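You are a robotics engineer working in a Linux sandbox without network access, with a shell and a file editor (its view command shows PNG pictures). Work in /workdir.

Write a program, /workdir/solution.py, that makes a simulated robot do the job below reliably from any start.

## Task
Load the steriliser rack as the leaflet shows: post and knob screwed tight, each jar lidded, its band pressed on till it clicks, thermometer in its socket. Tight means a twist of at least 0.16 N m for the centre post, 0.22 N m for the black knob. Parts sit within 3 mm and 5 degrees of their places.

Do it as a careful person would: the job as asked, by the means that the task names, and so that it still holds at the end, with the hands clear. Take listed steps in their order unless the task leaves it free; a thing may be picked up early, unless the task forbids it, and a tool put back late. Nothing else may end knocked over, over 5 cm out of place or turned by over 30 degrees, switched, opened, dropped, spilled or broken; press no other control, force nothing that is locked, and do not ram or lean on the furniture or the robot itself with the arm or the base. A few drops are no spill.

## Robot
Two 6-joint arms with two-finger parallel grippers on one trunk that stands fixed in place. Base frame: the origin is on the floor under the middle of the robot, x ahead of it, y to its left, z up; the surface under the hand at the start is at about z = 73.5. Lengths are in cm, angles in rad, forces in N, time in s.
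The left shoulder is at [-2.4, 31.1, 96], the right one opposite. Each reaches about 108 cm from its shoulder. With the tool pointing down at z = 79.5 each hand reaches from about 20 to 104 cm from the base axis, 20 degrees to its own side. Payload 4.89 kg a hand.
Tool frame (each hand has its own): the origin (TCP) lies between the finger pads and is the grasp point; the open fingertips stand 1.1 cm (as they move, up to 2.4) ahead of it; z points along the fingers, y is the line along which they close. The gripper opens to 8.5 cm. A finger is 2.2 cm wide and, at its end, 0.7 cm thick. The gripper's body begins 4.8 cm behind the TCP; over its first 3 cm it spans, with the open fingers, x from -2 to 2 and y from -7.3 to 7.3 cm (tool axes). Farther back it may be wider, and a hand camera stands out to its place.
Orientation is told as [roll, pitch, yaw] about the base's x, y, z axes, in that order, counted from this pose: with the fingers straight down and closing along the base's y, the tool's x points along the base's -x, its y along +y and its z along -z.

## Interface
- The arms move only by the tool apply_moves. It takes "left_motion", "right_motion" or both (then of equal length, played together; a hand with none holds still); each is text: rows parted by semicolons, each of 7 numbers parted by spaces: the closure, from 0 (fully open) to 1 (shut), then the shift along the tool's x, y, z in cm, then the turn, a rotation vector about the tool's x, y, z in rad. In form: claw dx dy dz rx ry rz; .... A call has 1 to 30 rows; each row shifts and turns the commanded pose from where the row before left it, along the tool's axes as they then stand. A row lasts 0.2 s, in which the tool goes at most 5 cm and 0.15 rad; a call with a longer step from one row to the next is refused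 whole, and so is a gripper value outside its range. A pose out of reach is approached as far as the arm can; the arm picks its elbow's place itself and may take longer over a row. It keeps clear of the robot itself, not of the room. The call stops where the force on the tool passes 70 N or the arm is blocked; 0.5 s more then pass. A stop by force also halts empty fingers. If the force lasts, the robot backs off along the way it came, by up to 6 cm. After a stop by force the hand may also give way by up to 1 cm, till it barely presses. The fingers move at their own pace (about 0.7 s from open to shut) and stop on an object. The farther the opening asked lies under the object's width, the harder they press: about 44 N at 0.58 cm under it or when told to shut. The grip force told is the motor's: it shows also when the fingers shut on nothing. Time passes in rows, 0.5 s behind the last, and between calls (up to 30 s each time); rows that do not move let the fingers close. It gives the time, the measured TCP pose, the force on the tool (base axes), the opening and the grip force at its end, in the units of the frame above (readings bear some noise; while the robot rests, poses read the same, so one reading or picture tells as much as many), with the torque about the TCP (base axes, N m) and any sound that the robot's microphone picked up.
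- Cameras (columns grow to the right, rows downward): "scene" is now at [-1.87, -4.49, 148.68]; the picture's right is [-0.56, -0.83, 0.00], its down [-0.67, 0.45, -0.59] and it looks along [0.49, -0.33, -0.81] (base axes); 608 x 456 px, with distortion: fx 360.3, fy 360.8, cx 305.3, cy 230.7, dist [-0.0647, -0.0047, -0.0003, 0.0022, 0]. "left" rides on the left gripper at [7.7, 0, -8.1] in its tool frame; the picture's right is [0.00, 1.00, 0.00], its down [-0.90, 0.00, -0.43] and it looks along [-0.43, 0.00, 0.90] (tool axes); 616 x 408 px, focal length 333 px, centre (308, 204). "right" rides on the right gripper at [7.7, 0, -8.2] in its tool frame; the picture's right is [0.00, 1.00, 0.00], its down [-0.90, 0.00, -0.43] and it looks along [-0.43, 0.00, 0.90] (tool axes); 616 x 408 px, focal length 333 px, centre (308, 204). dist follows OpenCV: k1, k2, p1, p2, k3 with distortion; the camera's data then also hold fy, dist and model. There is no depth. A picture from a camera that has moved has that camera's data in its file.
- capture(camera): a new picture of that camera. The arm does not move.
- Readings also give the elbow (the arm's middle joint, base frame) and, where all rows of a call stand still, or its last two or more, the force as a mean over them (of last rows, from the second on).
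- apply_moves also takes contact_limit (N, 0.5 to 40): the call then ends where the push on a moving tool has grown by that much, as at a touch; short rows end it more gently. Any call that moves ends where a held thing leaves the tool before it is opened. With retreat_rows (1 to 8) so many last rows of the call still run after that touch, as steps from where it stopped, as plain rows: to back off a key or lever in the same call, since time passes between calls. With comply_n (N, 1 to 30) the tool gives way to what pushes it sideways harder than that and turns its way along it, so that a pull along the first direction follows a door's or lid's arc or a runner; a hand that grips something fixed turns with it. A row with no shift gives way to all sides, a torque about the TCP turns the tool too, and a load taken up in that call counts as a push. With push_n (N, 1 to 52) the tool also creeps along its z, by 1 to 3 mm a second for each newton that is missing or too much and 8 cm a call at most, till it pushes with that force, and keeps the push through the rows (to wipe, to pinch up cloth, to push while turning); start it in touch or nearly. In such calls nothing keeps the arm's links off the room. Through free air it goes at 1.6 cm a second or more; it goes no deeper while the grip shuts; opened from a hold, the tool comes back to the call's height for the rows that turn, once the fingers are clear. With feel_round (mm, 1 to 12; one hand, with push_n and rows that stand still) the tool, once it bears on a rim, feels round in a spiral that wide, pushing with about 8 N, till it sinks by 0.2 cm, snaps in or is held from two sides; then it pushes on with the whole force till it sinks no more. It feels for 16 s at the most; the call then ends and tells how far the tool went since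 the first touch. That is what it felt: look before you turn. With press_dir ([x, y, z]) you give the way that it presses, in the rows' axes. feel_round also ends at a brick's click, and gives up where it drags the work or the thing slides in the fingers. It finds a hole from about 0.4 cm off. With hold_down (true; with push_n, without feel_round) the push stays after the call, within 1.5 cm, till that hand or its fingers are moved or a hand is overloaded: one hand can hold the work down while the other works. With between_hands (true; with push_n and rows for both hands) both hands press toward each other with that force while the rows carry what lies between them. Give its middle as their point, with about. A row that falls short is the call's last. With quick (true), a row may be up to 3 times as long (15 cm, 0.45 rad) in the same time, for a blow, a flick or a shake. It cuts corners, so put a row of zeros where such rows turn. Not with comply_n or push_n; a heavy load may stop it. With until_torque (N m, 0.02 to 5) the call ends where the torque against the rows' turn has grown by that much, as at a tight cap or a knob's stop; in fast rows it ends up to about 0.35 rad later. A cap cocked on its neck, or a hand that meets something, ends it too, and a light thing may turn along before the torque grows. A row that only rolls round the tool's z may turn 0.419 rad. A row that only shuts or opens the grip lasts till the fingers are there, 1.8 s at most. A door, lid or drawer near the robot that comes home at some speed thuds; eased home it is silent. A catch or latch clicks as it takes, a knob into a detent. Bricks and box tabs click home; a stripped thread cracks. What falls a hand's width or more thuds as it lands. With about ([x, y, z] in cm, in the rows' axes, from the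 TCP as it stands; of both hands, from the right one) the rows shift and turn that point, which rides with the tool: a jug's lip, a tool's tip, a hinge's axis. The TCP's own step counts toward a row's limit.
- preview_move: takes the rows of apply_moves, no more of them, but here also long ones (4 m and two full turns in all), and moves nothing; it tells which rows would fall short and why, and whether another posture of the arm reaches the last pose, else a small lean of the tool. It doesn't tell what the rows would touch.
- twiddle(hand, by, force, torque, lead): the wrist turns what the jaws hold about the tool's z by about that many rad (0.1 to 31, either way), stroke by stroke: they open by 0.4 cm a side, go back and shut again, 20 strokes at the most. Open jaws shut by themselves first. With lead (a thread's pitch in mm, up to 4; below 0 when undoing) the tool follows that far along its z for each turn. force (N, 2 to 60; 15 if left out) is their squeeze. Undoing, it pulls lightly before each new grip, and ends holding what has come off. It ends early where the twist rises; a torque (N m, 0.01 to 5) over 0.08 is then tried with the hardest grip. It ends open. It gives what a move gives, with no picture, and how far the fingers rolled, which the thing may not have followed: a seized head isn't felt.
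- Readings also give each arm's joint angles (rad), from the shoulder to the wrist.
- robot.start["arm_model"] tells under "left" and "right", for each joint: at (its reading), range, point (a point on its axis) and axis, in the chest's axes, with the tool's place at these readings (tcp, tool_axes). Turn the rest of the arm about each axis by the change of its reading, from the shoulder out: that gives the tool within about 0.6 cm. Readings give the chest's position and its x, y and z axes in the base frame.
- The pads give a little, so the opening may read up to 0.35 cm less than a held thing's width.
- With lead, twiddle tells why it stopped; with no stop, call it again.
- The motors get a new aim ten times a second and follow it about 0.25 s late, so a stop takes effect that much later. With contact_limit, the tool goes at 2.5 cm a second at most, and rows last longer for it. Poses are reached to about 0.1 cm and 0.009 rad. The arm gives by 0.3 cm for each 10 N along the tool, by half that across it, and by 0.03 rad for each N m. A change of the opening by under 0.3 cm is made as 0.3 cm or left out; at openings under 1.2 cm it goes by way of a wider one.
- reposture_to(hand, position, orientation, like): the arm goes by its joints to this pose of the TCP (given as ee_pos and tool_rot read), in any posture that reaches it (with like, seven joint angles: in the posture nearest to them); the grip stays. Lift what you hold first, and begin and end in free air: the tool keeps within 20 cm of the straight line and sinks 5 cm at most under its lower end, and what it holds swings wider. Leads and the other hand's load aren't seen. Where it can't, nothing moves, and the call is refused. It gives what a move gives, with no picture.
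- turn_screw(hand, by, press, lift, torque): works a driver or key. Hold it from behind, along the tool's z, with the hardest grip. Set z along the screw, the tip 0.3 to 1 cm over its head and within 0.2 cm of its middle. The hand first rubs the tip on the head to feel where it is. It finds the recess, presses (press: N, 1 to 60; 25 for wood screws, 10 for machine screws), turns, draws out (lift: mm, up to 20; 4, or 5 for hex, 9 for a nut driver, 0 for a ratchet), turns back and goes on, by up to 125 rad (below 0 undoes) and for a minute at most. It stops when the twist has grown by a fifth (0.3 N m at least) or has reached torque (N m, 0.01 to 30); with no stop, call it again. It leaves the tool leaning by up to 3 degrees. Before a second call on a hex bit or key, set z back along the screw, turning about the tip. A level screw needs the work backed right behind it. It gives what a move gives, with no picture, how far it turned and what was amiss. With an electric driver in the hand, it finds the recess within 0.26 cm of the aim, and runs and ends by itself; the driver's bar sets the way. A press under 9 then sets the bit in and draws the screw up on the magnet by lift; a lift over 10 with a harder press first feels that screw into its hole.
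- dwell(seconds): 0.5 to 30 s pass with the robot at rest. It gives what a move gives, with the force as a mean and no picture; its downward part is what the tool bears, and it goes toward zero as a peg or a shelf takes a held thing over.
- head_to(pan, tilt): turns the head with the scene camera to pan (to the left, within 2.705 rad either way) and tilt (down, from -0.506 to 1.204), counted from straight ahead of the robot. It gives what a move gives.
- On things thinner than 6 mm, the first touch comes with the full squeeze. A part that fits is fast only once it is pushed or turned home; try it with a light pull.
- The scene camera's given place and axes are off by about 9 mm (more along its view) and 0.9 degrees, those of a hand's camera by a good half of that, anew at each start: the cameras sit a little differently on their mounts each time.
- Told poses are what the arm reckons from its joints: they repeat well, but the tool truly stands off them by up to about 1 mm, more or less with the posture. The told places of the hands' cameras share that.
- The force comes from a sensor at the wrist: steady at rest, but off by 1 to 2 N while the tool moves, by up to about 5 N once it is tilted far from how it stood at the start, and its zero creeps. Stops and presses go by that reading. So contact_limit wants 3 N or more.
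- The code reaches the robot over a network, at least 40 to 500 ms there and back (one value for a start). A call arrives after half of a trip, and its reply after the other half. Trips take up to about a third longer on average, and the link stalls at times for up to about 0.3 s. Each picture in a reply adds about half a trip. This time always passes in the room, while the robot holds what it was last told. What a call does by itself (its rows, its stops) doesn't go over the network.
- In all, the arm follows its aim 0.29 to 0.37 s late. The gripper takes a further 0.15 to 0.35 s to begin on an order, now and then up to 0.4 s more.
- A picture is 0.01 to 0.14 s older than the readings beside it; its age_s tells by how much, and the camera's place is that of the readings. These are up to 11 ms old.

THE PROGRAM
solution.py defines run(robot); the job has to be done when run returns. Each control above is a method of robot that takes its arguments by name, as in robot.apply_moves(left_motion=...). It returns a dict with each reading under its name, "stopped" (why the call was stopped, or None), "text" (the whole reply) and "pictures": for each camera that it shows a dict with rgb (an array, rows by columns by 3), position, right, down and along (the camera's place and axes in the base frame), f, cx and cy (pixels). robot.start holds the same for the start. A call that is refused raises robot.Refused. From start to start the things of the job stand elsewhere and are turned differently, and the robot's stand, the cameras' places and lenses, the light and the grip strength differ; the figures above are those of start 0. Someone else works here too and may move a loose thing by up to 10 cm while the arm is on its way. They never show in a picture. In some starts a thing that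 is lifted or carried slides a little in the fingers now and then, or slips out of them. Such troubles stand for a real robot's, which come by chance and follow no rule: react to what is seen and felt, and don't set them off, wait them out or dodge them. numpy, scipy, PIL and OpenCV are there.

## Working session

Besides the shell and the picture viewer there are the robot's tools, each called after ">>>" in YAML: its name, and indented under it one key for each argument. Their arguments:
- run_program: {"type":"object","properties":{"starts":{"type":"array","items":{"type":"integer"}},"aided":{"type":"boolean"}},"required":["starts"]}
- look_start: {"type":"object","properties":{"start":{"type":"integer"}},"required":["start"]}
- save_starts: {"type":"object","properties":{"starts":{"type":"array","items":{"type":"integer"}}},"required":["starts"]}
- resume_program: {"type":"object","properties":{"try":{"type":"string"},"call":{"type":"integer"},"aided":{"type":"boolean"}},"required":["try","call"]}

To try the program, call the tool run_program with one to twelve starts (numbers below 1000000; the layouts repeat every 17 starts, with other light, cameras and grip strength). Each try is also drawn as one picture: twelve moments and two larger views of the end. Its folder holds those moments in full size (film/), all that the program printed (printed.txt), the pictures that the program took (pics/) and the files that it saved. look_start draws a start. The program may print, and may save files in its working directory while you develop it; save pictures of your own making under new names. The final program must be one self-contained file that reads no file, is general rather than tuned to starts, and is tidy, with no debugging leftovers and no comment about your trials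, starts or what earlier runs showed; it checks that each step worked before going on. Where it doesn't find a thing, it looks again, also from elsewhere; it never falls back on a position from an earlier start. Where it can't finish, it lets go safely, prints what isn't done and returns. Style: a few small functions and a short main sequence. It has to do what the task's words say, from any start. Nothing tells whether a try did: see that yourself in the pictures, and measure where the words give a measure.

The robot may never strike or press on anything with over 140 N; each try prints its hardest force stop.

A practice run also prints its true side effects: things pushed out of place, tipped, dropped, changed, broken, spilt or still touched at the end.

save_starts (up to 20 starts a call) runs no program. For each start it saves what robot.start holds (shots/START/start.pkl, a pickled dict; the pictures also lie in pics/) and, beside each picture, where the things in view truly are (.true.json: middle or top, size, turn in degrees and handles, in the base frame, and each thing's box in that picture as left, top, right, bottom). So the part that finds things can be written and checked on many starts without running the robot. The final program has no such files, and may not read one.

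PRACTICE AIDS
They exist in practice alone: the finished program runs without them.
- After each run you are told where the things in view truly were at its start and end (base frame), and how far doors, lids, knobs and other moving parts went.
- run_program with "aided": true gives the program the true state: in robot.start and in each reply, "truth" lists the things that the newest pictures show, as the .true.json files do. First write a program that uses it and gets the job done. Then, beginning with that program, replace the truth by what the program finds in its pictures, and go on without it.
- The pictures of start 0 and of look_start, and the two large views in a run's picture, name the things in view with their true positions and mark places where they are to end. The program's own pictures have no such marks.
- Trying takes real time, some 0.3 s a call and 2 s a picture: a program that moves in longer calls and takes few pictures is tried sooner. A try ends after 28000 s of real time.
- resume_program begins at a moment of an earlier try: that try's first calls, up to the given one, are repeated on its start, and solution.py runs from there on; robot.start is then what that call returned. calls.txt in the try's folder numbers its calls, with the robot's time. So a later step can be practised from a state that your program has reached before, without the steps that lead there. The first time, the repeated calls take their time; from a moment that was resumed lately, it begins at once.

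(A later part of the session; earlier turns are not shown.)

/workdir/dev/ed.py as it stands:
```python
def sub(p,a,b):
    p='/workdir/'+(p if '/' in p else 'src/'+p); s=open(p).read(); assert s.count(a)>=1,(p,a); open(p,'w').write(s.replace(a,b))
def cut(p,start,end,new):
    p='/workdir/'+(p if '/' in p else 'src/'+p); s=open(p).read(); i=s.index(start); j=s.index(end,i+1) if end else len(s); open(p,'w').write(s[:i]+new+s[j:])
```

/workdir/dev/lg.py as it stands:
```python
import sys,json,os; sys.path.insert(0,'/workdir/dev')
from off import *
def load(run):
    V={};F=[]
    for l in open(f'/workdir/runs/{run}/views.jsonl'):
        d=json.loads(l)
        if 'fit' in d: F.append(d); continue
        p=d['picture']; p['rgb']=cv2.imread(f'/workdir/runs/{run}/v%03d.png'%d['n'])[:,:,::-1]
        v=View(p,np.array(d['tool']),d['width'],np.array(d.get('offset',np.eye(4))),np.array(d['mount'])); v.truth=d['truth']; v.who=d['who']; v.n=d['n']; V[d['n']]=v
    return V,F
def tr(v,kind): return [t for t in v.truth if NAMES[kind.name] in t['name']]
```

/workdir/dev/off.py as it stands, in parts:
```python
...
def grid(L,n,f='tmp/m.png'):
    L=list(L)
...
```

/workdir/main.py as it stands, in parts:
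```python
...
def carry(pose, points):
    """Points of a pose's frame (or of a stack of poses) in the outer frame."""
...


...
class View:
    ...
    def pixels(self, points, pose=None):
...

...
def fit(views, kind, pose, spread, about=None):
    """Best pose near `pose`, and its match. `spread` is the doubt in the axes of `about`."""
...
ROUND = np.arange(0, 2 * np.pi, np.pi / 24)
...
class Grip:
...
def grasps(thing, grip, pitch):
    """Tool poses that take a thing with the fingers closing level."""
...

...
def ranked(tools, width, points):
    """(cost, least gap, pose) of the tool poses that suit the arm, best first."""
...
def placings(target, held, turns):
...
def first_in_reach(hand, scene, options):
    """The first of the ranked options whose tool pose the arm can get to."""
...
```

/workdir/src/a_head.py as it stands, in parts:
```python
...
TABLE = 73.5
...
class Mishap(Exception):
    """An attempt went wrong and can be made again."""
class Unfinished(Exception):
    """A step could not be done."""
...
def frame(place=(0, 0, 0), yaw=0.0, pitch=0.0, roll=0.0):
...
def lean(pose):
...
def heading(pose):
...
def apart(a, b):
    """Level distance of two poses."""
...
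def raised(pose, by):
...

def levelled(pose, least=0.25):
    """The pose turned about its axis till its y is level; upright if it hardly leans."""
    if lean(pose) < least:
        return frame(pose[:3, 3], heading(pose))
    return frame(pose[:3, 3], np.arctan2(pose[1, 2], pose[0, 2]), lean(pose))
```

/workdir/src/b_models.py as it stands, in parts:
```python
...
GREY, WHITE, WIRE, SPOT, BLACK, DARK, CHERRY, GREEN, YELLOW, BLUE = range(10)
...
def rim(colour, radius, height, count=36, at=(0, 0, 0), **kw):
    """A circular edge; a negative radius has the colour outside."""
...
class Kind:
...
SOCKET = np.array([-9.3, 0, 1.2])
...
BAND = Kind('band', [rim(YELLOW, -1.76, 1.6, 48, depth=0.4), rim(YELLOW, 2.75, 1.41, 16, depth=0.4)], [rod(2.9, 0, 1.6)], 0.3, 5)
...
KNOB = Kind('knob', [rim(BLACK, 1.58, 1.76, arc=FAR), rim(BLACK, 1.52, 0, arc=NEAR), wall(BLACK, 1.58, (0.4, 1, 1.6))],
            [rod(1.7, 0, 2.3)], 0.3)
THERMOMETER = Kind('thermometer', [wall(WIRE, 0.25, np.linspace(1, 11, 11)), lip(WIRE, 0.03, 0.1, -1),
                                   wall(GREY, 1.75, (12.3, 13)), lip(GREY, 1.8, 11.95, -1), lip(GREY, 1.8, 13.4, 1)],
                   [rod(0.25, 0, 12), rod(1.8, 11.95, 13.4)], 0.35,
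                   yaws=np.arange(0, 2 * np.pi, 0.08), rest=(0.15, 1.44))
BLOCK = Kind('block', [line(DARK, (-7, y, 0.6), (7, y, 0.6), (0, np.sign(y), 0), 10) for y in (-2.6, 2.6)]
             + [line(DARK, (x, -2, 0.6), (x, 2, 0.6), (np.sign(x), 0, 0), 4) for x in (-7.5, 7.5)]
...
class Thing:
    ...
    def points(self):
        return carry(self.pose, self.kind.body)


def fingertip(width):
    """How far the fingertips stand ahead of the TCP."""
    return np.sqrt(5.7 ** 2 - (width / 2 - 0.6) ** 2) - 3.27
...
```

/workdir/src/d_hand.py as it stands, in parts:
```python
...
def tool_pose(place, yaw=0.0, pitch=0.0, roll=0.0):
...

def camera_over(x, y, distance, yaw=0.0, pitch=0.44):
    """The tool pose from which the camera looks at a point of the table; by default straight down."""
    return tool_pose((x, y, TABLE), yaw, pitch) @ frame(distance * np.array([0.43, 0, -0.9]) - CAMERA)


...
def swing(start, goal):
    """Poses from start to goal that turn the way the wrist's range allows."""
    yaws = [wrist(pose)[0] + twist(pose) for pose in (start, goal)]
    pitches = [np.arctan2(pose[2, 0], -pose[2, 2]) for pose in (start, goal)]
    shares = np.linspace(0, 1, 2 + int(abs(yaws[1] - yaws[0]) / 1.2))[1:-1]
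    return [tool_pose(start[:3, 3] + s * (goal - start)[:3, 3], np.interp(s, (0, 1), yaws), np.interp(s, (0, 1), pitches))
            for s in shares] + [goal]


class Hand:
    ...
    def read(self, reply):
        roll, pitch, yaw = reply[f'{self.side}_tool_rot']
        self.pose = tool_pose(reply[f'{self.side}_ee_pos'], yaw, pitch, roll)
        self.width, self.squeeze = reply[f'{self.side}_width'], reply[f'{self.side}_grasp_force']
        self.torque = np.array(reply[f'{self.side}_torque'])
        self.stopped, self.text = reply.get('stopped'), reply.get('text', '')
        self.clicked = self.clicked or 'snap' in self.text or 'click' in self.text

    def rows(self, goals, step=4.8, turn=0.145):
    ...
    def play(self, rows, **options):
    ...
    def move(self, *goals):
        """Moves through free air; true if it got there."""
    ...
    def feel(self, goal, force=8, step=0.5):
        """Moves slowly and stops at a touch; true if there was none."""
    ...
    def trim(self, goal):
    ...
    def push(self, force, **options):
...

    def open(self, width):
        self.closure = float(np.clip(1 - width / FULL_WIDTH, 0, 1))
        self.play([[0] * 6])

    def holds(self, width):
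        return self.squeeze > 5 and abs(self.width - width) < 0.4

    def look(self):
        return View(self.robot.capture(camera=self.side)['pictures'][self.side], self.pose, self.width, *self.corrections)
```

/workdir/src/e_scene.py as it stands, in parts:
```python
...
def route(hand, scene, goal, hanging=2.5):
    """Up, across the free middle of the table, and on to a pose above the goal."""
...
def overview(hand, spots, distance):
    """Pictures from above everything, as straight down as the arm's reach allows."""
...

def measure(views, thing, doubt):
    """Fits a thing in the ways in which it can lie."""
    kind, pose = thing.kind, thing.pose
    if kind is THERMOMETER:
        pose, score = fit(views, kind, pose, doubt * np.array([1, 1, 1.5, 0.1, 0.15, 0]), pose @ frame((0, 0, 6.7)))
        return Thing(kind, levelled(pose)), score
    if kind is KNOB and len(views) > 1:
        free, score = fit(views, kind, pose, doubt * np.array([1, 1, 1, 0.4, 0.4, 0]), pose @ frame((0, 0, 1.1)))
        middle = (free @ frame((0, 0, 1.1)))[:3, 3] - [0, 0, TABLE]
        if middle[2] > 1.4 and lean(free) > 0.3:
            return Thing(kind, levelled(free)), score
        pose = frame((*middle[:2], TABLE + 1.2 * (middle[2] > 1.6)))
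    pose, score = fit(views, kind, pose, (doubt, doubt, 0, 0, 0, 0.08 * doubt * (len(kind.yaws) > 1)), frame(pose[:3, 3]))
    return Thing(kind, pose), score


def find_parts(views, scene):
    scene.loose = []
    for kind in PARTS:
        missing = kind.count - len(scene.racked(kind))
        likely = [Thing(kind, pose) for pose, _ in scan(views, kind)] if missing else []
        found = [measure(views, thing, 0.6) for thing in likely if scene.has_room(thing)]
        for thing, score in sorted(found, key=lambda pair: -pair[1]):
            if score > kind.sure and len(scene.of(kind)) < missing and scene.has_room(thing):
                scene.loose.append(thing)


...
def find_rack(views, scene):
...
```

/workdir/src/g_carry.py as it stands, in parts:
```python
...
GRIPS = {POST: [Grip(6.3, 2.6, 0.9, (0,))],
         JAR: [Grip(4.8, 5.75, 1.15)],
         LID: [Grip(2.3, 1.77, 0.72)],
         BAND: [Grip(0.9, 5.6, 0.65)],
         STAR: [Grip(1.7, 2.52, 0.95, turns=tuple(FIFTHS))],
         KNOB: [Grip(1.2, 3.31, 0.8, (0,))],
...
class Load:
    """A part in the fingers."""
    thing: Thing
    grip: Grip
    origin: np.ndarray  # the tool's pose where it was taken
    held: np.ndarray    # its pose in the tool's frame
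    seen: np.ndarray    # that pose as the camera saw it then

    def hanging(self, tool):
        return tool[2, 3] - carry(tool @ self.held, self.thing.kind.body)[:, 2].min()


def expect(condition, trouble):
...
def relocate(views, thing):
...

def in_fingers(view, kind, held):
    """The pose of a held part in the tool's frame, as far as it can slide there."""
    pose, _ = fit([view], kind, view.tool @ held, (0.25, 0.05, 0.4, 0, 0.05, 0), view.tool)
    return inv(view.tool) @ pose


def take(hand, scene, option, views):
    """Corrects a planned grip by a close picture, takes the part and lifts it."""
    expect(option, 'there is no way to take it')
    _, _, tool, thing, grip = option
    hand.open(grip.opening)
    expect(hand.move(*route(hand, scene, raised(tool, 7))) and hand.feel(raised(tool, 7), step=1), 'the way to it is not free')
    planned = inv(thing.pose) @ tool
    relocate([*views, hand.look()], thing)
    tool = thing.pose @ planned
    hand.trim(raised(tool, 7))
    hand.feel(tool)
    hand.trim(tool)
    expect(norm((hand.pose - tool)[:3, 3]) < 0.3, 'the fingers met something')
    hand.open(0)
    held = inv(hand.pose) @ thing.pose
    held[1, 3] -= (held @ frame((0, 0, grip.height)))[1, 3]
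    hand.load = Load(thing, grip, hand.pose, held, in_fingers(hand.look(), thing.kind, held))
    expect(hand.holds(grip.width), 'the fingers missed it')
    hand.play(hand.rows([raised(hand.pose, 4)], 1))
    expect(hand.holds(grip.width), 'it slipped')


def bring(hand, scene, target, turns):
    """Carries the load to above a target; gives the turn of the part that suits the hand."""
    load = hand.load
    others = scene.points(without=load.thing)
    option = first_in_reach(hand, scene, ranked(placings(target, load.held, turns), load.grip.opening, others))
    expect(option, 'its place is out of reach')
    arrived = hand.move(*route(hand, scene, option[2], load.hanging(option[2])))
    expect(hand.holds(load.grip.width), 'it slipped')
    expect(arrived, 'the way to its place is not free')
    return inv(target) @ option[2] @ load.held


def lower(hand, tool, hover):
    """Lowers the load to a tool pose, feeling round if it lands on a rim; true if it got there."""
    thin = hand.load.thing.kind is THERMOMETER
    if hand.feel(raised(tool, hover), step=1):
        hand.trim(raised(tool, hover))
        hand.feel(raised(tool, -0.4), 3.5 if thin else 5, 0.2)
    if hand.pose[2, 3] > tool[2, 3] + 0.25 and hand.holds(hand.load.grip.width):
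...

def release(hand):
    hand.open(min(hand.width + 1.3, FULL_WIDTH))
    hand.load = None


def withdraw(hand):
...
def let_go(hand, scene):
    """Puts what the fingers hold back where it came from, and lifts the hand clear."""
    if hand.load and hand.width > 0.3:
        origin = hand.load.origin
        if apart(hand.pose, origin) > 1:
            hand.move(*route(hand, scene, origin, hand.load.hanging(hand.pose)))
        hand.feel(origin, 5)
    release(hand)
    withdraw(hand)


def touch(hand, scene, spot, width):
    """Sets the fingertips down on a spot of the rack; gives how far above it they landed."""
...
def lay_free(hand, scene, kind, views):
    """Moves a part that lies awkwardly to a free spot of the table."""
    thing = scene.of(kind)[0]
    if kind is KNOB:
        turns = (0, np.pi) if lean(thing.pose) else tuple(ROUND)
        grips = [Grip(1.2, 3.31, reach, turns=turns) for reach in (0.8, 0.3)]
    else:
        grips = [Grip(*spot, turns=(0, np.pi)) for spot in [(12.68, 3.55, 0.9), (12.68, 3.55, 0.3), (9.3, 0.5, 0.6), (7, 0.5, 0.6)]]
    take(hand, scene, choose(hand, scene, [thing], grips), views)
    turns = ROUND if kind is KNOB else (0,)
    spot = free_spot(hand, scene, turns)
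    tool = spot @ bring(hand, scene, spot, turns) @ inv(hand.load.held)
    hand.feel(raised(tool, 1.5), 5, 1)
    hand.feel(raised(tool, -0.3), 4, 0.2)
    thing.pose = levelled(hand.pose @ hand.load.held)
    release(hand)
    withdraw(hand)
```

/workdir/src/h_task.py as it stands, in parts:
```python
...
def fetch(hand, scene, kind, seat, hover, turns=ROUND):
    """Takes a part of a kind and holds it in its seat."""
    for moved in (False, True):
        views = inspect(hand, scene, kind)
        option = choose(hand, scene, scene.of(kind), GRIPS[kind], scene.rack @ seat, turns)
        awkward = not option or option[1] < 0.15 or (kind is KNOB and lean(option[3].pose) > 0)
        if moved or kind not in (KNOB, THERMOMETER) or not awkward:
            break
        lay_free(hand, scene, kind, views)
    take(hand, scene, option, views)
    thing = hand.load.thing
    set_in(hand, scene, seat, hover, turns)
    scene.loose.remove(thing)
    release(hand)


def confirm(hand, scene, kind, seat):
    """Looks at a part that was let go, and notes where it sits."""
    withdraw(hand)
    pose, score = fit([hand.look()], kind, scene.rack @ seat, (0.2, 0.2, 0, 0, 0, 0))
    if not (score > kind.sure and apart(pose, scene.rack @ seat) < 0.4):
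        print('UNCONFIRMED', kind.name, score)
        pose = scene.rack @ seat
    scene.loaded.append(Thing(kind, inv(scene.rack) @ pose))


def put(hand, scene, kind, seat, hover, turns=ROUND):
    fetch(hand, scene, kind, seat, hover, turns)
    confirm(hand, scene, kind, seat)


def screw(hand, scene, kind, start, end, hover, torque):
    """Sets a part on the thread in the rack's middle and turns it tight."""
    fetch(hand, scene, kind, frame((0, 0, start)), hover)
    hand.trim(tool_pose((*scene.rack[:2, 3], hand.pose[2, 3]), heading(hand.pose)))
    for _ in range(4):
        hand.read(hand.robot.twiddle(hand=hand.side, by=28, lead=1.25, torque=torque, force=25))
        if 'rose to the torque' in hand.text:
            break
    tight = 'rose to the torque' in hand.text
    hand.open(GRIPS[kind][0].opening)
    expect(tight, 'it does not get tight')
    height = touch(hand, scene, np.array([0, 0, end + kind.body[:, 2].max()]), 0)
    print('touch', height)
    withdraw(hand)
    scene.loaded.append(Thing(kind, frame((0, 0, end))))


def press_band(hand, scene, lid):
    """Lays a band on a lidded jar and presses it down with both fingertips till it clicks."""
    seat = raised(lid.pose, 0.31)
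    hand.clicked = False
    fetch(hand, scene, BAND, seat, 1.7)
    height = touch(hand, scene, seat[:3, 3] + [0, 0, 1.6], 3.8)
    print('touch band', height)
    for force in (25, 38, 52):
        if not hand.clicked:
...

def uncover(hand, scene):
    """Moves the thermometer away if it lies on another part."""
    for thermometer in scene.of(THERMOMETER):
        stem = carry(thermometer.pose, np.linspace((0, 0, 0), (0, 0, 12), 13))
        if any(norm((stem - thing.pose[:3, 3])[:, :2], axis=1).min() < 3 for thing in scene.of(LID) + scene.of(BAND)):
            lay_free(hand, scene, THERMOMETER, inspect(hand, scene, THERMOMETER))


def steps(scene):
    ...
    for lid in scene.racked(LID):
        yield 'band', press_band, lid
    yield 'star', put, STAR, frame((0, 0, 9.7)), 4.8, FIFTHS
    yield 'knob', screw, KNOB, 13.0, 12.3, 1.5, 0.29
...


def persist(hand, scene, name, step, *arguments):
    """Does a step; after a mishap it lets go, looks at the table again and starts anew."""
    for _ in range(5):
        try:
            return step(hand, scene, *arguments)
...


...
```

View /workdir/tmp/m.png

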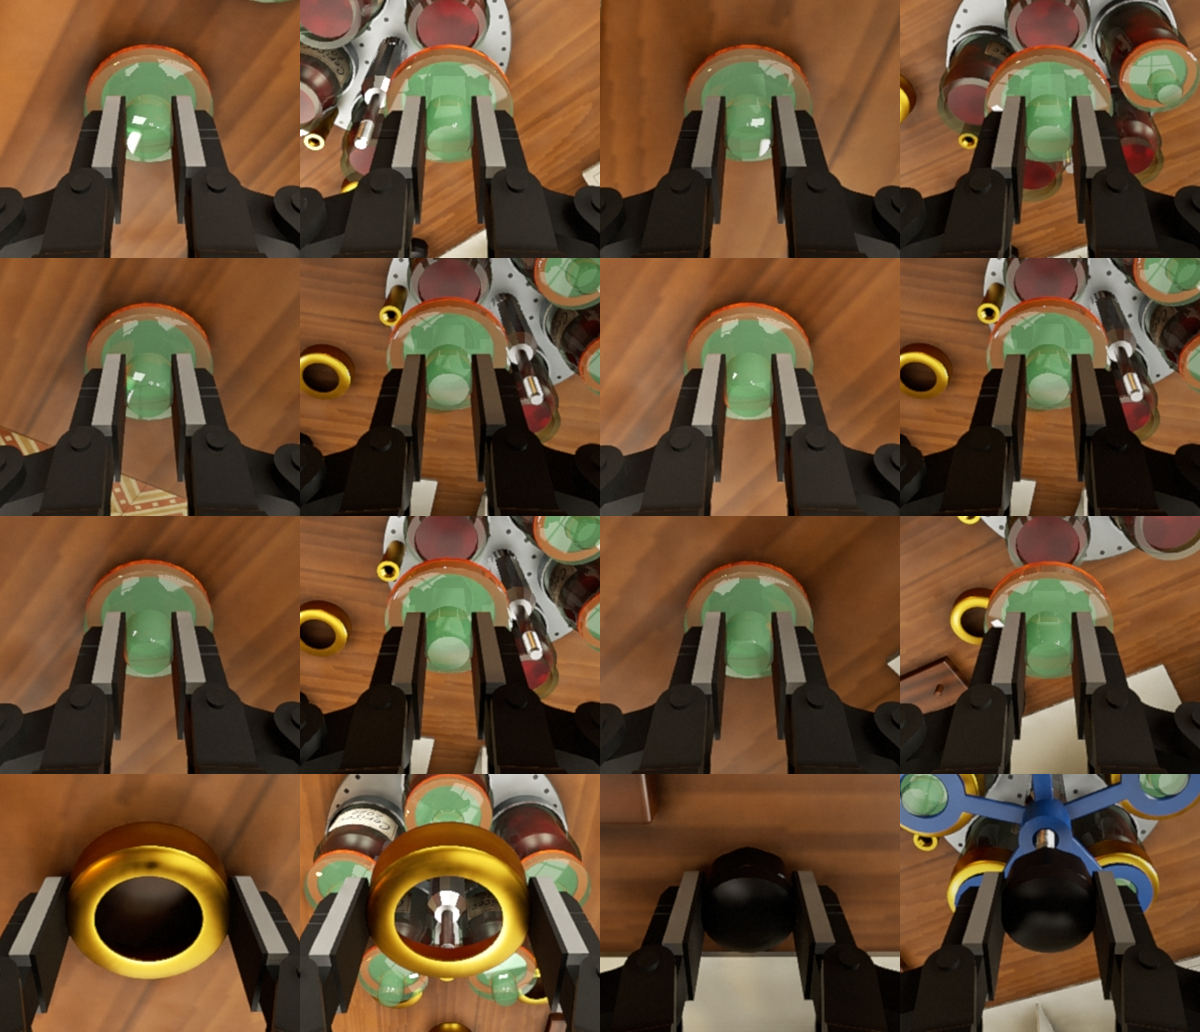

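```bash
cd /workdir; for r in runs/016_start* runs/017_start*; do echo $r; grep -E "fit thermometer (measure|confirm)|choose \('thermo|lay_free.*open<release|open<release<lay" $r/log.txt | sed -E 's/measure<relocate<//; s/<fetch[a-z<_]*//; s/moved \[[^]]*\]//' | cut -c1-170; grep wiggle $r/printed.txt; done
```

```text
runs/016_start1
   fit thermometer inspect v550 [50.12 -74.26 73.82] lean 82.0  score 0.80 err [0.25 0.08 0.16] tilt 83
   choose ('thermometer', 'cost 43.33 gap -3.58', '[63.61 -73.78 76.63]', 'yaw 0.04', 'sin pitch 0.67', 12.68, 0.9)
   choose ('thermometer', 'cost 0.02 gap 12.52', '[62.67 -73.81 77.60]', 'yaw 0.04', 'sin pitch 0.00', 12.68, 0.3)
   fit thermometer take<lay_free v556 [50.12 -74.26 73.79] lean 82.0  score 0.82 err [0.25 0.06 0.12] tilt 83
571 open<release<lay_free  [56.70 -74.00 77.55] [0.01 0.01 -0.00] F [1 1 0] w 4.97 0 t1471/1825
   fit thermometer inspect v581 [43.95 -74.06 73.91] lean 83.4  score 0.79 err [0.20 0.15 0.08] tilt 83
   choose ('thermometer', 'cost 0.91 gap 0.95', '[57.49 -73.84 76.41]', 'yaw 0.02', 'sin pitch 0.67', 12.68, 0.9)
   fit thermometer take v586 [44.06 -74.10 73.92] lean 83.2  score 0.76 err [0.31 0.12 0.11] tilt 83
   fit thermometer confirm<put<persist<persist<run v605 [68.48 -35.59 74.75] lean 0.0  score 0.17 err [-11.72 -11.79 6.85] tilt 83
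runs/016_start4
   fit thermometer inspect v556 [55.20 -71.29 74.08] lean 83.9  score 0.76 err [0.20 0.06 0.19] tilt 83
   choose ('thermometer', 'cost 3.28 gap -0.31', '[49.49 -58.99 76.46]', 'yaw 2.01', 'sin pitch 0.67', 12.68, 0.9)
   choose ('thermometer', 'cost 0.01 gap 4.69', '[52.27 -64.97 76.64]', 'yaw -1.14', 'sin pitch 0.00', 7, 0.6)
   fit thermometer take<lay_free v562 [55.19 -71.28 74.09] lean 84.3  score 0.72 err [0.19 0.07 0.16] tilt 83
576 open<release<lay_free  [42.91 -88.95 76.61] [-0.00 0.02 3.14] F [-0 -0 -2] w 1.88 0 t1435/1826
   fit thermometer inspect v586 [36.21 -88.77 74.03] lean 83.5  score 0.79 err [0.26 0.09 0.19] tilt 83
   choose ('thermometer', 'cost 8.84 gap -0.83', '[49.75 -89.05 76.51]', 'yaw -0.02', 'sin pitch 0.67', 12.68, 0.9)
   fit thermometer take v591 [36.26 -88.78 74.01] lean 83.4  score 0.76 err [0.31 0.08 0.18] tilt 83
   fit thermometer confirm<put<persist<persist<run v609 [44.24 -40.31 74.80] lean 0.0  score 0.04 err [1.34 0.49 2.10] tilt 29
runs/017_start0
551 open<release<lay_free  [44.56 -88.41 77.58] [0.01 0.53 -1.04] F [1 0 3] w 4.73 0 t1105/1280
runs/017_start10
   fit thermometer inspect v531 [72.61 -74.93 74.78] lean 83.4  score 0.65 err [-0.05 -0.07 0.25] tilt 87
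   choose ('thermometer', 'cost 235.20 gap -4.10', '[81.65 -64.84 77.28]', 'yaw 0.84', 'sin pitch 0.67', 12.68, 0.9)
   choose ('thermometer', 'cost 0.98 gap 1.21', '[78.42 -68.45 77.59]', 'yaw 0.84', 'sin pitch -0.30', 9.3, 0.6)
   fit thermometer take<lay_free v537 [72.58 -74.94 74.78] lean 83.5  score 0.59 err [-0.06 -0.10 0.24] tilt 87
550 open<release<lay_free  [54.21 -86.32 77.05] [-0.00 -0.31 0.80] F [0 1 0] w 1.87 0 t1274/1603
   fit thermometer inspect v561 [48.39 -92.44 73.67] lean 82.1  score 0.63 err [0.10 0.04 -0.00] tilt 83
   choose ('thermometer', 'cost 0.83 gap 4.55', '[57.78 -82.72 76.46]', 'yaw 0.80', 'sin pitch 0.67', 12.68, 0.9)
   fit thermometer take v566 [48.39 -92.41 73.64] lean 82.0  score 0.60 err [0.11 0.06 -0.03] tilt 83
   fit thermometer confirm<put<insert_thermometer<persist<p v589 [55.39 -46.44 74.69] lean 0.0  score 0.04 err [-0.31 0.26 -0.01] tilt 2
wiggle [0.02 0.62 0.03]
runs/017_start12
483 open<release<lay_free  [38.85 -65.66 76.67] [-0.01 0.30 -0.93] F [0 0 1] w 4.56 0 t939/1115
   fit thermometer inspect v539 [71.87 -70.90 73.87] lean 76.9  score 0.50 err [-0.05 0.13 0.10] tilt 78
   choose ('thermometer', 'cost 0.98 gap 0.86', '[58.58 -70.64 77.80]', 'yaw 3.12', 'sin pitch 0.67', 12.68, 0.9)
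   fit thermometer take v544 [71.51 -71.07 73.48] lean 73.1  score 0.61 err [-0.30 -0.04 0.13] tilt 78
   fit thermometer confirm<put<insert_thermometer<persist<p v571 [46.66 -40.28 74.73] lean 0.0  score 0.31 err [1.06 -0.28 2.03] tilt 30
wiggle [-0.01 -0.03  0.02]
runs/017_start15
   fit thermometer inspect v516 [61.55 -73.50 74.99] lean 87.1  score 0.63 err [0.25 -0.07 0.03] tilt 87
   choose ('thermometer', 'cost 249.15 gap -5.11', '[71.92 -64.69 76.68]', 'yaw 0.70', 'sin pitch 0.67', 12.68, 0.9)
   choose ('thermometer', 'cost 0.86 gap 1.73', '[68.22 -67.84 77.20]', 'yaw 0.70', 'sin pitch -0.30', 9.3, 0.6)
   fit thermometer take<lay_free v522 [61.57 -73.41 75.08] lean 85.5  score 0.56 err [0.20 0.08 0.30] tilt 87
538 open<release<lay_free  [44.74 -85.22 76.99] [0.01 -0.38 0.80] F [-0 -0 1] w 1.89 0 t1266/1617
   fit thermometer inspect v548 [38.88 -91.54 73.88] lean 82.9  score 0.65 err [0.19 -0.05 0.11] tilt 83
   choose ('thermometer', 'cost 0.85 gap 4.56', '[48.26 -81.79 76.50]', 'yaw 0.80', 'sin pitch 0.67', 12.68, 0.9)
   fit thermometer take v553 [38.89 -91.52 73.89] lean 83.2  score 0.63 err [0.19 -0.02 0.07] tilt 83
   fit thermometer confirm<put<insert_thermometer<persist<p v573 [48.23 -41.58 74.76] lean 0.0  score 0.10 err [0.13 0.02 0.06] tilt 2
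wiggle [-0.05  0.21 -0.27]
runs/017_start16
   fit thermometer inspect<uncover<persist v223 [59.87 -103.73 75.65] lean 91.5  score 0.59 err [0.05 -0.04 0.06] tilt 91
   choose ('thermometer', 'cost 0.69 gap 0.79', '[60.44 -90.48 77.22]', 'yaw -1.61', 'sin pitch -0.30', 12.68, 0.3)
   fit thermometer take<lay_free<uncover v228 [59.88 -103.72 75.55] lean 91.7  score 0.61 err [0.06 -0.03 -0.04] tilt 91
243 open<release<lay_free<uncover  [41.67 -22.77 77.24] [0.00 -0.15 -2.34] F [1 -0 -0] w 4.88 0 t601/696
   fit thermometer inspect v573 [32.85 -31.87 73.62] lean 80.9  score 0.54 err [0.11 0.03 0.08] tilt 83
   choose ('thermometer', 'cost 0.82 gap 10.24', '[42.34 -22.31 76.67]', 'yaw 0.79', 'sin pitch 0.67', 12.68, 0.9)
   fit thermometer take v578 [32.86 -31.86 73.70] lean 81.7  score 0.52 err [0.13 0.05 0.06] tilt 83
   fit thermometer confirm<put<insert_thermometer<persist<p v603 [44.50 -50.72 74.77] lean 0.0  score 0.04 err [-0.00 0.28 0.07] tilt 2
wiggle [0.24 0.7  0.36]
runs/017_start2
   fit thermometer inspect v534 [48.68 -65.65 74.01] lean 83.7  score 0.77 err [0.15 0.10 0.14] tilt 83
   choose ('thermometer', 'cost 0.83 gap 20.06', '[41.50 -77.15 76.43]', 'yaw -2.13', 'sin pitch 0.67', 12.68, 0.9)
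   fit thermometer take v539 [48.69 -65.69 73.98] lean 83.9  score 0.77 err [0.14 0.08 0.09] tilt 83
   fit thermometer confirm<put<insert_thermometer<persist<p v560 [50.72 -51.72 74.78] lean 0.0  score 0.24 err [1.42 -0.72 0.08] tilt 2
wiggle [ 0.31  0.63 -0.06]
runs/017_start3
runs/017_start5
   fit thermometer inspect v734 [59.70 -79.07 75.02] lean 88.2  score 0.78 err [-0.05 0.10 0.13] tilt 88
   choose ('thermometer', 'cost 0.02 gap 2.15', '[72.29 -80.45 76.82]', 'yaw -0.11', 'sin pitch 0.00', 12.68, 0.9)
   fit thermometer take<lay_free v740 [59.70 -79.06 75.02] lean 88.1  score 0.79 err [-0.05 0.07 0.15] tilt 88
756 open<release<lay_free  [52.41 -78.82 76.89] [-0.00 -0.11 0.81] F [-1 -0 1] w 4.93 0 t1691/2208
   fit thermometer inspect v766 [44.03 -87.83 73.74] lean 81.7  score 0.69 err [0.09 -0.02 0.11] tilt 83
   choose ('thermometer', 'cost 0.85 gap 4.64', '[53.32 -78.04 76.62]', 'yaw 0.81', 'sin pitch 0.67', 12.68, 0.9)
   fit thermometer take v771 [44.06 -87.78 73.71] lean 81.8  score 0.66 err [0.12 0.03 0.06] tilt 83
   fit thermometer confirm<put<insert_thermometer<persist<p v795 [51.74 -55.34 74.78] lean 0.0  score 0.09 err [-0.56 0.66 0.08] tilt 2
wiggle [-0.05  0.35  0.03]
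```

```bash
cd /workdir; cat > tmp/a.py <<'E'
import sys; sys.path.insert(0,'dev')
from lg import *
L=[]
for r in (2,5,10,12,15,16):
    V,F=load('017_start%d'%r)
    ns=sorted(V)[-2:]
    f=[f for f in F if f['fit']=='thermometer'][-1]; p=np.array(f['from'])
    for n in ns:
        v=V[n]; c=v.pixels(carry(p,np.array([[0,0,12.]])))[0]
        im=cv2.getRectSubPix(v.picture['rgb'][:,:,::-1].copy(),(150,150),(float(c[0]),float(c[1])))
        L.append(cv2.resize(im,None,fx=2,fy=2,interpolation=cv2.INTER_CUBIC))
grid(L,4)
E
python tmp/a.py
```

```text
(no output)
```

View /workdir/tmp/m.png

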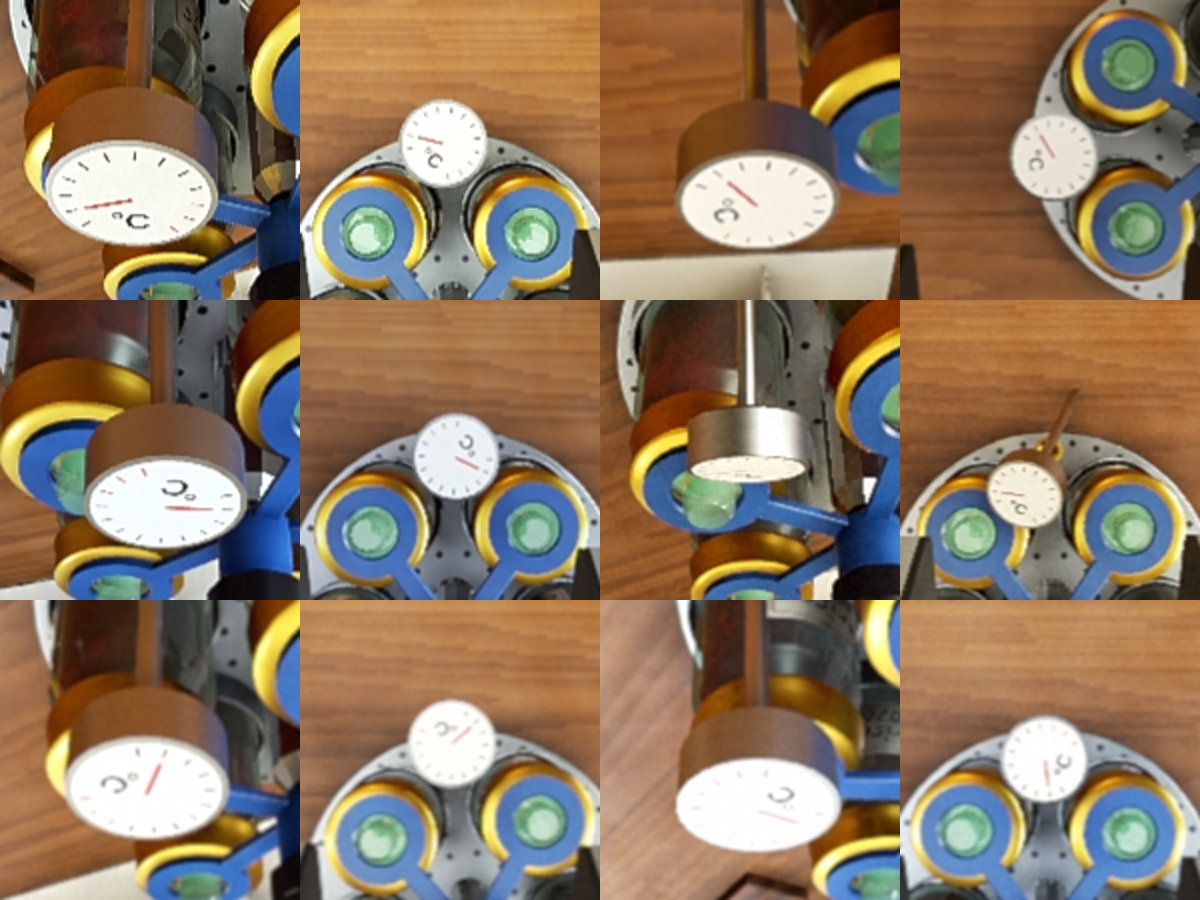

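```bash
cd /workdir; grep -ohE "heard: [a-z ,]*" runs/01[67]*/log.txt | sort | uniq -c; grep -E "heard" runs/017*/log.txt | grep -v press_band | cut -c1-250 | head; grep -h twiddle runs/017_start2/calls.txt | head -3; grep -E "^[0-9]+ screw" runs/017_start2/log.txt | cut -c1-520; cat runs/017_start2/printed.txt | head -40 | cut -c1-200
```

```text
     45 heard: snap
      1 heard: thud
69 187.5 s twiddle
70 236.1 s twiddle
510 1091.3 s twiddle
69 screw<persist<persist<run<run {'by': 28, 'lead': 1.25, 'torque': 0.22, 'force': 25} [58.63 -50.90 82.68] [-0.00 0.00 -3.01] F [1 -0 0] w 3.84 0 t188/268 fingers rolled: 18.326 strokes: 7
70 screw<persist<persist<run<run {'by': 28, 'lead': 1.25, 'torque': 0.22, 'force': 25} [58.68 -50.89 82.58] [0.00 -0.00 -0.32] F [0 0 0] w 3.84 0 t236/319 fingers rolled: 6.632 strokes: 5 stopped: the twist at the wrist rose to the torque asked for
510 screw<persist<persist<run<run {'by': 28, 'lead': 1.25, 'torque': 0.29, 'force': 25} [58.68 -50.90 89.04] [-0.01 -0.01 -3.02] F [1 -0 1] w 4.88 0 t1091/1333 fingers rolled: 18.326 strokes: 7
511 screw<persist<persist<run<run {'by': 28, 'lead': 1.25, 'torque': 0.29, 'force': 25} [58.65 -50.90 88.88] [0.00 0.00 -3.01] F [1 -1 1] w 4.83 0 t1159/1469 fingers rolled: 15.708 strokes: 6
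512 screw<persist<persist<run<run {'by': 28, 'lead': 1.25, 'torque': 0.29, 'force': 25} [58.61 -50.90 88.86] [0.01 0.00 -0.27] F [1 -0 1] w 4.83 0 t1199/1551 fingers rolled: 4.032 strokes: 4 stopped: the twist at the wrist rose to the torque asked for
touch -0.04598019305103662
touch band -0.057421874948317964
touch band -0.03742187494832194
touch band -0.06742187494832308
touch band -0.04742187494832706
touch band -0.057421874948317964
touch 0.004019806948946325
wiggle [ 0.31  0.63 -0.06]
UNCONFIRMED thermometer 0.23761070171991985
The rack is loaded.
calls 564 real 1658 s
```

```bash
cd /workdir; cat > tmp/e.py <<'E'
import sys; sys.path.insert(0,'dev')
from ed import *
sub('b_models.py',"rest=(0.15, 1.44))\n","rest=(0.25, 1.445))\nDIAL = Kind('thermometer', [rim(WHITE, 1.7, 13.4)], [THERMOMETER.body], 0.3)\n")
sub('d_hand.py',"self.clicked or 'snap' in self.text or 'click' in self.text","self.clicked or 'snap' in self.text or 'click' in self.text")
cut('d_hand.py',"    def holds(self, width):","    def look(","""    def holds(self):
        \"\"\"Whether the load is in the fingers; a doubtful reading is taken again.\"\"\"
        for _ in range(2):
            if self.squeeze > 5 and abs(self.width - self.load.grip.width) < 0.4:
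                return True
            self.play([[0] * 6] * 3)
        return False

""")
cut('e_scene.py',"def measure(","def find_parts(",'''def measure(views, thing, doubt):
    """Fits a thing as it lies: flat on the table, or propped on something."""
    kind, pose = thing.kind, thing.pose
    if kind in (KNOB, THERMOMETER):
        half = frame((0, 0, kind.body[:, 2].max() / 2))
        free, score = fit(views, kind, pose, doubt * np.array([1, 1, 1.5, 0.1, 0.15, 0] if kind is THERMOMETER else [1, 1, 1, 0.4, 0.4, 0]), pose @ half)
        middle, yaw = (free @ half)[:3, 3], np.arctan2(free[1, 2], free[0, 2])
        if middle[2] > TABLE + 1.55:
            return Thing(kind, frame(middle, yaw, lean(free) * (kind is THERMOMETER)) @ inv(half)), score
        pose = frame(middle, yaw, kind.rest[1]) @ inv(half)
        pose[2, 3] = TABLE + kind.rest[0]
    pose, score = fit(views, kind, pose, (doubt, doubt, 0, 0, 0, 0.08 * doubt * (len(kind.yaws) > 1)), frame(pose[:3, 3]))
    return Thing(kind, pose), score


''')
cut('a_head.py',"def levelled(",None,"")
sub('b_models.py',"""        return carry(self.pose, self.kind.body)
""","""        return carry(self.pose, self.kind.body)

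    def is_propped(self):
        return abs(self.pose[2, 3] - TABLE - self.kind.rest[0]) + abs(lean(self.pose) - self.kind.rest[1]) > 0.01
""")
cut('g_carry.py',"    seen: np.ndarray","\n    def hanging","")
cut('g_carry.py',"def in_fingers(","def release(",'''def take(hand, scene, option, views):
    """Corrects a planned grip by a close picture, takes the part and lifts it."""
    expect(option, 'there is no way to take it')
    _, _, planned, thing, grip = option
    hand.open(grip.opening)
    expect(hand.move(*route(hand, scene, raised(planned, 7))) and hand.feel(raised(planned, 7), step=1), 'the way to it is not free')
    relocate([*views, hand.look()], thing)
    tool = min(grasps(thing, grip, pitch_of(planned)), key=lambda pose: norm((pose - planned)[:3, :3]))
    hand.trim(raised(tool, 7))
    hand.feel(tool)
    hand.trim(tool)
    expect(norm((hand.pose - tool)[:3, 3]) < 0.3, 'the fingers met something')
    hand.open(grip.width - 0.62)
    held = inv(hand.pose) @ thing.pose
    held[1, 3] -= (held @ frame((0, 0, grip.height)))[1, 3]
    hand.load = Load(thing, grip, hand.pose, held)
    expect(hand.holds(), 'the fingers missed it')
    hand.play(hand.rows([raised(hand.pose, 4)], 1))
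    expect(hand.holds(), 'it slipped')


def bring(hand, scene, target, turns):
    """Carries the load to above a target; gives the turn of the part that suits the hand."""
    load = hand.load
    others = scene.points(without=load.thing)
    option = first_in_reach(hand, scene, ranked(placings(target, load.held, turns), load.grip.opening, others))
    expect(option, 'its place is out of reach')
    arrived = hand.move(*route(hand, scene, option[2], load.hanging(option[2])))
    expect(hand.holds(), 'it slipped')
    expect(arrived, 'the way to its place is not free')
    return inv(target) @ option[2] @ load.held


def lower(hand, tool, hover, search=3):
    """Lowers the load to a tool pose, feeling round if it lands early; true if it got there.

    A part that finds no lower place and is only a little high has slid in the fingers.
    """
    force = 3.5 if hand.load.thing.kind is THERMOMETER else 5
    if not hand.feel(raised(tool, hover + 0.6), step=1):
        return False
    hand.trim(raised(tool, hover + 0.6))
    hand.feel(raised(tool, -0.4), force, 0.2)
    landed = hand.pose
    if landed[2, 3] > tool[2, 3] + 0.25 and hand.holds():
        hand.push(force + 1, feel_round=search, press_dir=list(-hand.pose[2, :3]))
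        if hand.pose[2, 3] > landed[2, 3] - 0.2:
            hand.move(landed)
    return hand.pose[2, 3] < tool[2, 3] + 0.9


def is_enclosed(hand):
    """Whether the stem in the fingers is held from both sides."""
    start, middle = hand.pose, raised(hand.pose, 0.5)
    torques = []
    for side in (-0.4, 0.4):
        hand.play(hand.rows([middle @ frame((0, side, 0))], 0.2))
        torques.append(hand.torque @ np.cross(middle[:3, 1], [0, 0, 1]))
    hand.play(hand.rows([middle], 0.2))
    hand.feel(start, 3.5, 0.2)
    return torques[0] - torques[1] > 0.15


def set_in(hand, scene, seat, hover, turns):
    """Brings the load into a seat, which is given in the rack's frame."""
    load, rack = hand.load, scene.rack
    thin = load.thing.kind is THERMOMETER
    turn = bring(hand, scene, rack @ seat, turns)
    above = hand.pose
    for search in (3, 5, 7):
        expect(thin or find_rack([hand.look()], scene) and apart(rack, scene.rack) < 1, 'the rack is not where it was')
        down = lower(hand, scene.rack @ seat @ turn @ inv(load.held), hover, search)
        expect(hand.holds(), 'it slipped')
        if down and (not thin or is_enclosed(hand)):
            return
        hand.move(raised(hand.pose, hover), above)
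    raise Mishap('it does not go in')


''')
cut('g_carry.py',"    if hand.load and hand.width > 0.3:","    release(hand)","""    if hand.load and hand.holds():
        origin = hand.load.origin
        if apart(hand.pose, origin) > 1:
            hand.move(*route(hand, scene, origin, hand.load.hanging(hand.pose)))
        lower(hand, origin, 1)
""")
cut('g_carry.py',"    if kind is KNOB:\n        turns = (0","    else:","""    if kind is KNOB:
        grips = [Grip(1.2, 3.31, reach, turns=(0, np.pi)) for reach in (0.6, 0.3)]
""")
sub('g_carry.py',"    thing.pose = levelled(hand.pose @ hand.load.held)\n","    thing.pose = spot\n")
sub('d_hand.py',"pitches = [np.arctan2(pose[2, 0], -pose[2, 2]) for pose in (start, goal)]","pitches = [pitch_of(pose) for pose in (start, goal)]")
sub('d_hand.py',"def camera_over(",'''def pitch_of(tool):
    return np.arctan2(tool[2, 0], -tool[2, 2])


def camera_over(''')
sub('h_task.py',"(kind is KNOB and lean(option[3].pose) > 0)","option[3].is_propped()")
cut('h_task.py',"def confirm(","def uncover(",'''def confirm(hand, scene, kind, seat):
    """Looks at a part that was let go, if need be from other places, and notes where it sits."""
    withdraw(hand)
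    x, y, _ = (scene.rack @ seat)[:3, 3]
    look, doubt = (DIAL, 0.5) if kind is THERMOMETER else (kind, 0.2)
    for spots in ([], [(x - 4, y - 4), (x - 4, y + 4)]):
        views = overview(hand, spots, 42) or [hand.look()]
        pose, score = fit(views, look, scene.rack @ seat, (doubt, doubt, 0, 0, 0, 0))
        if score > look.sure and apart(pose, scene.rack @ seat) < 2.2 * doubt:
            return scene.loaded.append(Thing(kind, inv(scene.rack) @ pose))
    raise Mishap('it is not in its place')


def put(hand, scene, kind, seat, hover, turns=ROUND):
    fetch(hand, scene, kind, seat, hover, turns)
    confirm(hand, scene, kind, seat)


def screw(hand, scene, kind, start, end, hover, torque):
    """Sets a part on the thread in the rack's middle and turns it tight."""
    fetch(hand, scene, kind, frame((0, 0, start)), hover)
    scene.loaded.append(Thing(kind, frame((0, 0, end))))
    around = hand.pose[2, 3] if abs(hand.pose[2, 3]) else 0
    hand.trim(tool_pose((*scene.rack[:2, 3], around), heading(hand.pose)))
    tight = any(hand.twiddle(torque) for _ in range(6))
    hand.open(GRIPS[kind][0].opening)
    if not tight or abs(touch(hand, scene, np.array([0, 0, end + kind.body[:, 2].max()]), 0)) > 0.3:
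        raise Unfinished(f'the {kind.name} is not screwed home')
    withdraw(hand)


def press(hand, scene, band):
    """Presses a band down with both fingertips till it clicks."""
    hand.clicked = False
    expect(touch(hand, scene, band.pose[:3, 3] + [0, 0, 1.6], 3.8) > -0.5, 'it is not on its jar')
    for force in (25, 38, 52):
        if not hand.clicked:
            hand.push(force)
    expect(hand.clicked, 'it does not click')
    withdraw(hand)


def insert_thermometer(hand, scene):
    x, y, _ = carry(scene.rack, SOCKET[None])[0]
    expect(find_rack(overview(hand, [(x - 3, y - 6), (x - 3, y + 6)], 42), scene), 'the rack is not to be seen')
    put(hand, scene, THERMOMETER, frame(SOCKET), 4.9)


''')
sub('h_task.py',"""    around = hand.pose[2, 3] if abs(hand.pose[2, 3]) else 0
    hand.trim(tool_pose((*scene.rack[:2, 3], around), heading(hand.pose)))""","""    hand.trim(tool_pose((*scene.rack[:2, 3], hand.pose[2, 3]), heading(hand.pose)))""")
sub('h_task.py',"        yield 'band', press_band, lid\n","        yield 'band', put, BAND, raised(lid.pose, 0.31), 1.7\n        yield 'band', press, scene.loaded[-1]\n")
sub('h_task.py',"    for _ in range(5):\n        try:","    for _ in range(6):\n        try:")
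sub('d_hand.py',"    def open(self, width):",'''    def twiddle(self, torque):
        """Screws on what is between the fingers; true once it takes the torque."""
        self.read(self.robot.twiddle(hand=self.side, by=28, lead=1.25, torque=torque, force=25))
        return 'rose to the torque' in self.text

    def open(self, width):''')
E
python tmp/e.py; tail -c 200 src/a_head.py | cat -A | tail -5; grep -n "levelled\|holds(" src/*; python dev/mk.py hook; python -c "import main"
```

```text
$
def raised(pose, by):$
    return frame((0, 0, by)) @ pose$
$
$
src/d_hand.py:112:    def holds(self):
src/g_carry.py:65:    expect(hand.holds(), 'the fingers missed it')
src/g_carry.py:67:    expect(hand.holds(), 'it slipped')
src/g_carry.py:77:    expect(hand.holds(), 'it slipped')
src/g_carry.py:93:    if landed[2, 3] > tool[2, 3] + 0.25 and hand.holds():
src/g_carry.py:121:        expect(hand.holds(), 'it slipped')
src/g_carry.py:140:    if hand.load and hand.holds():
```

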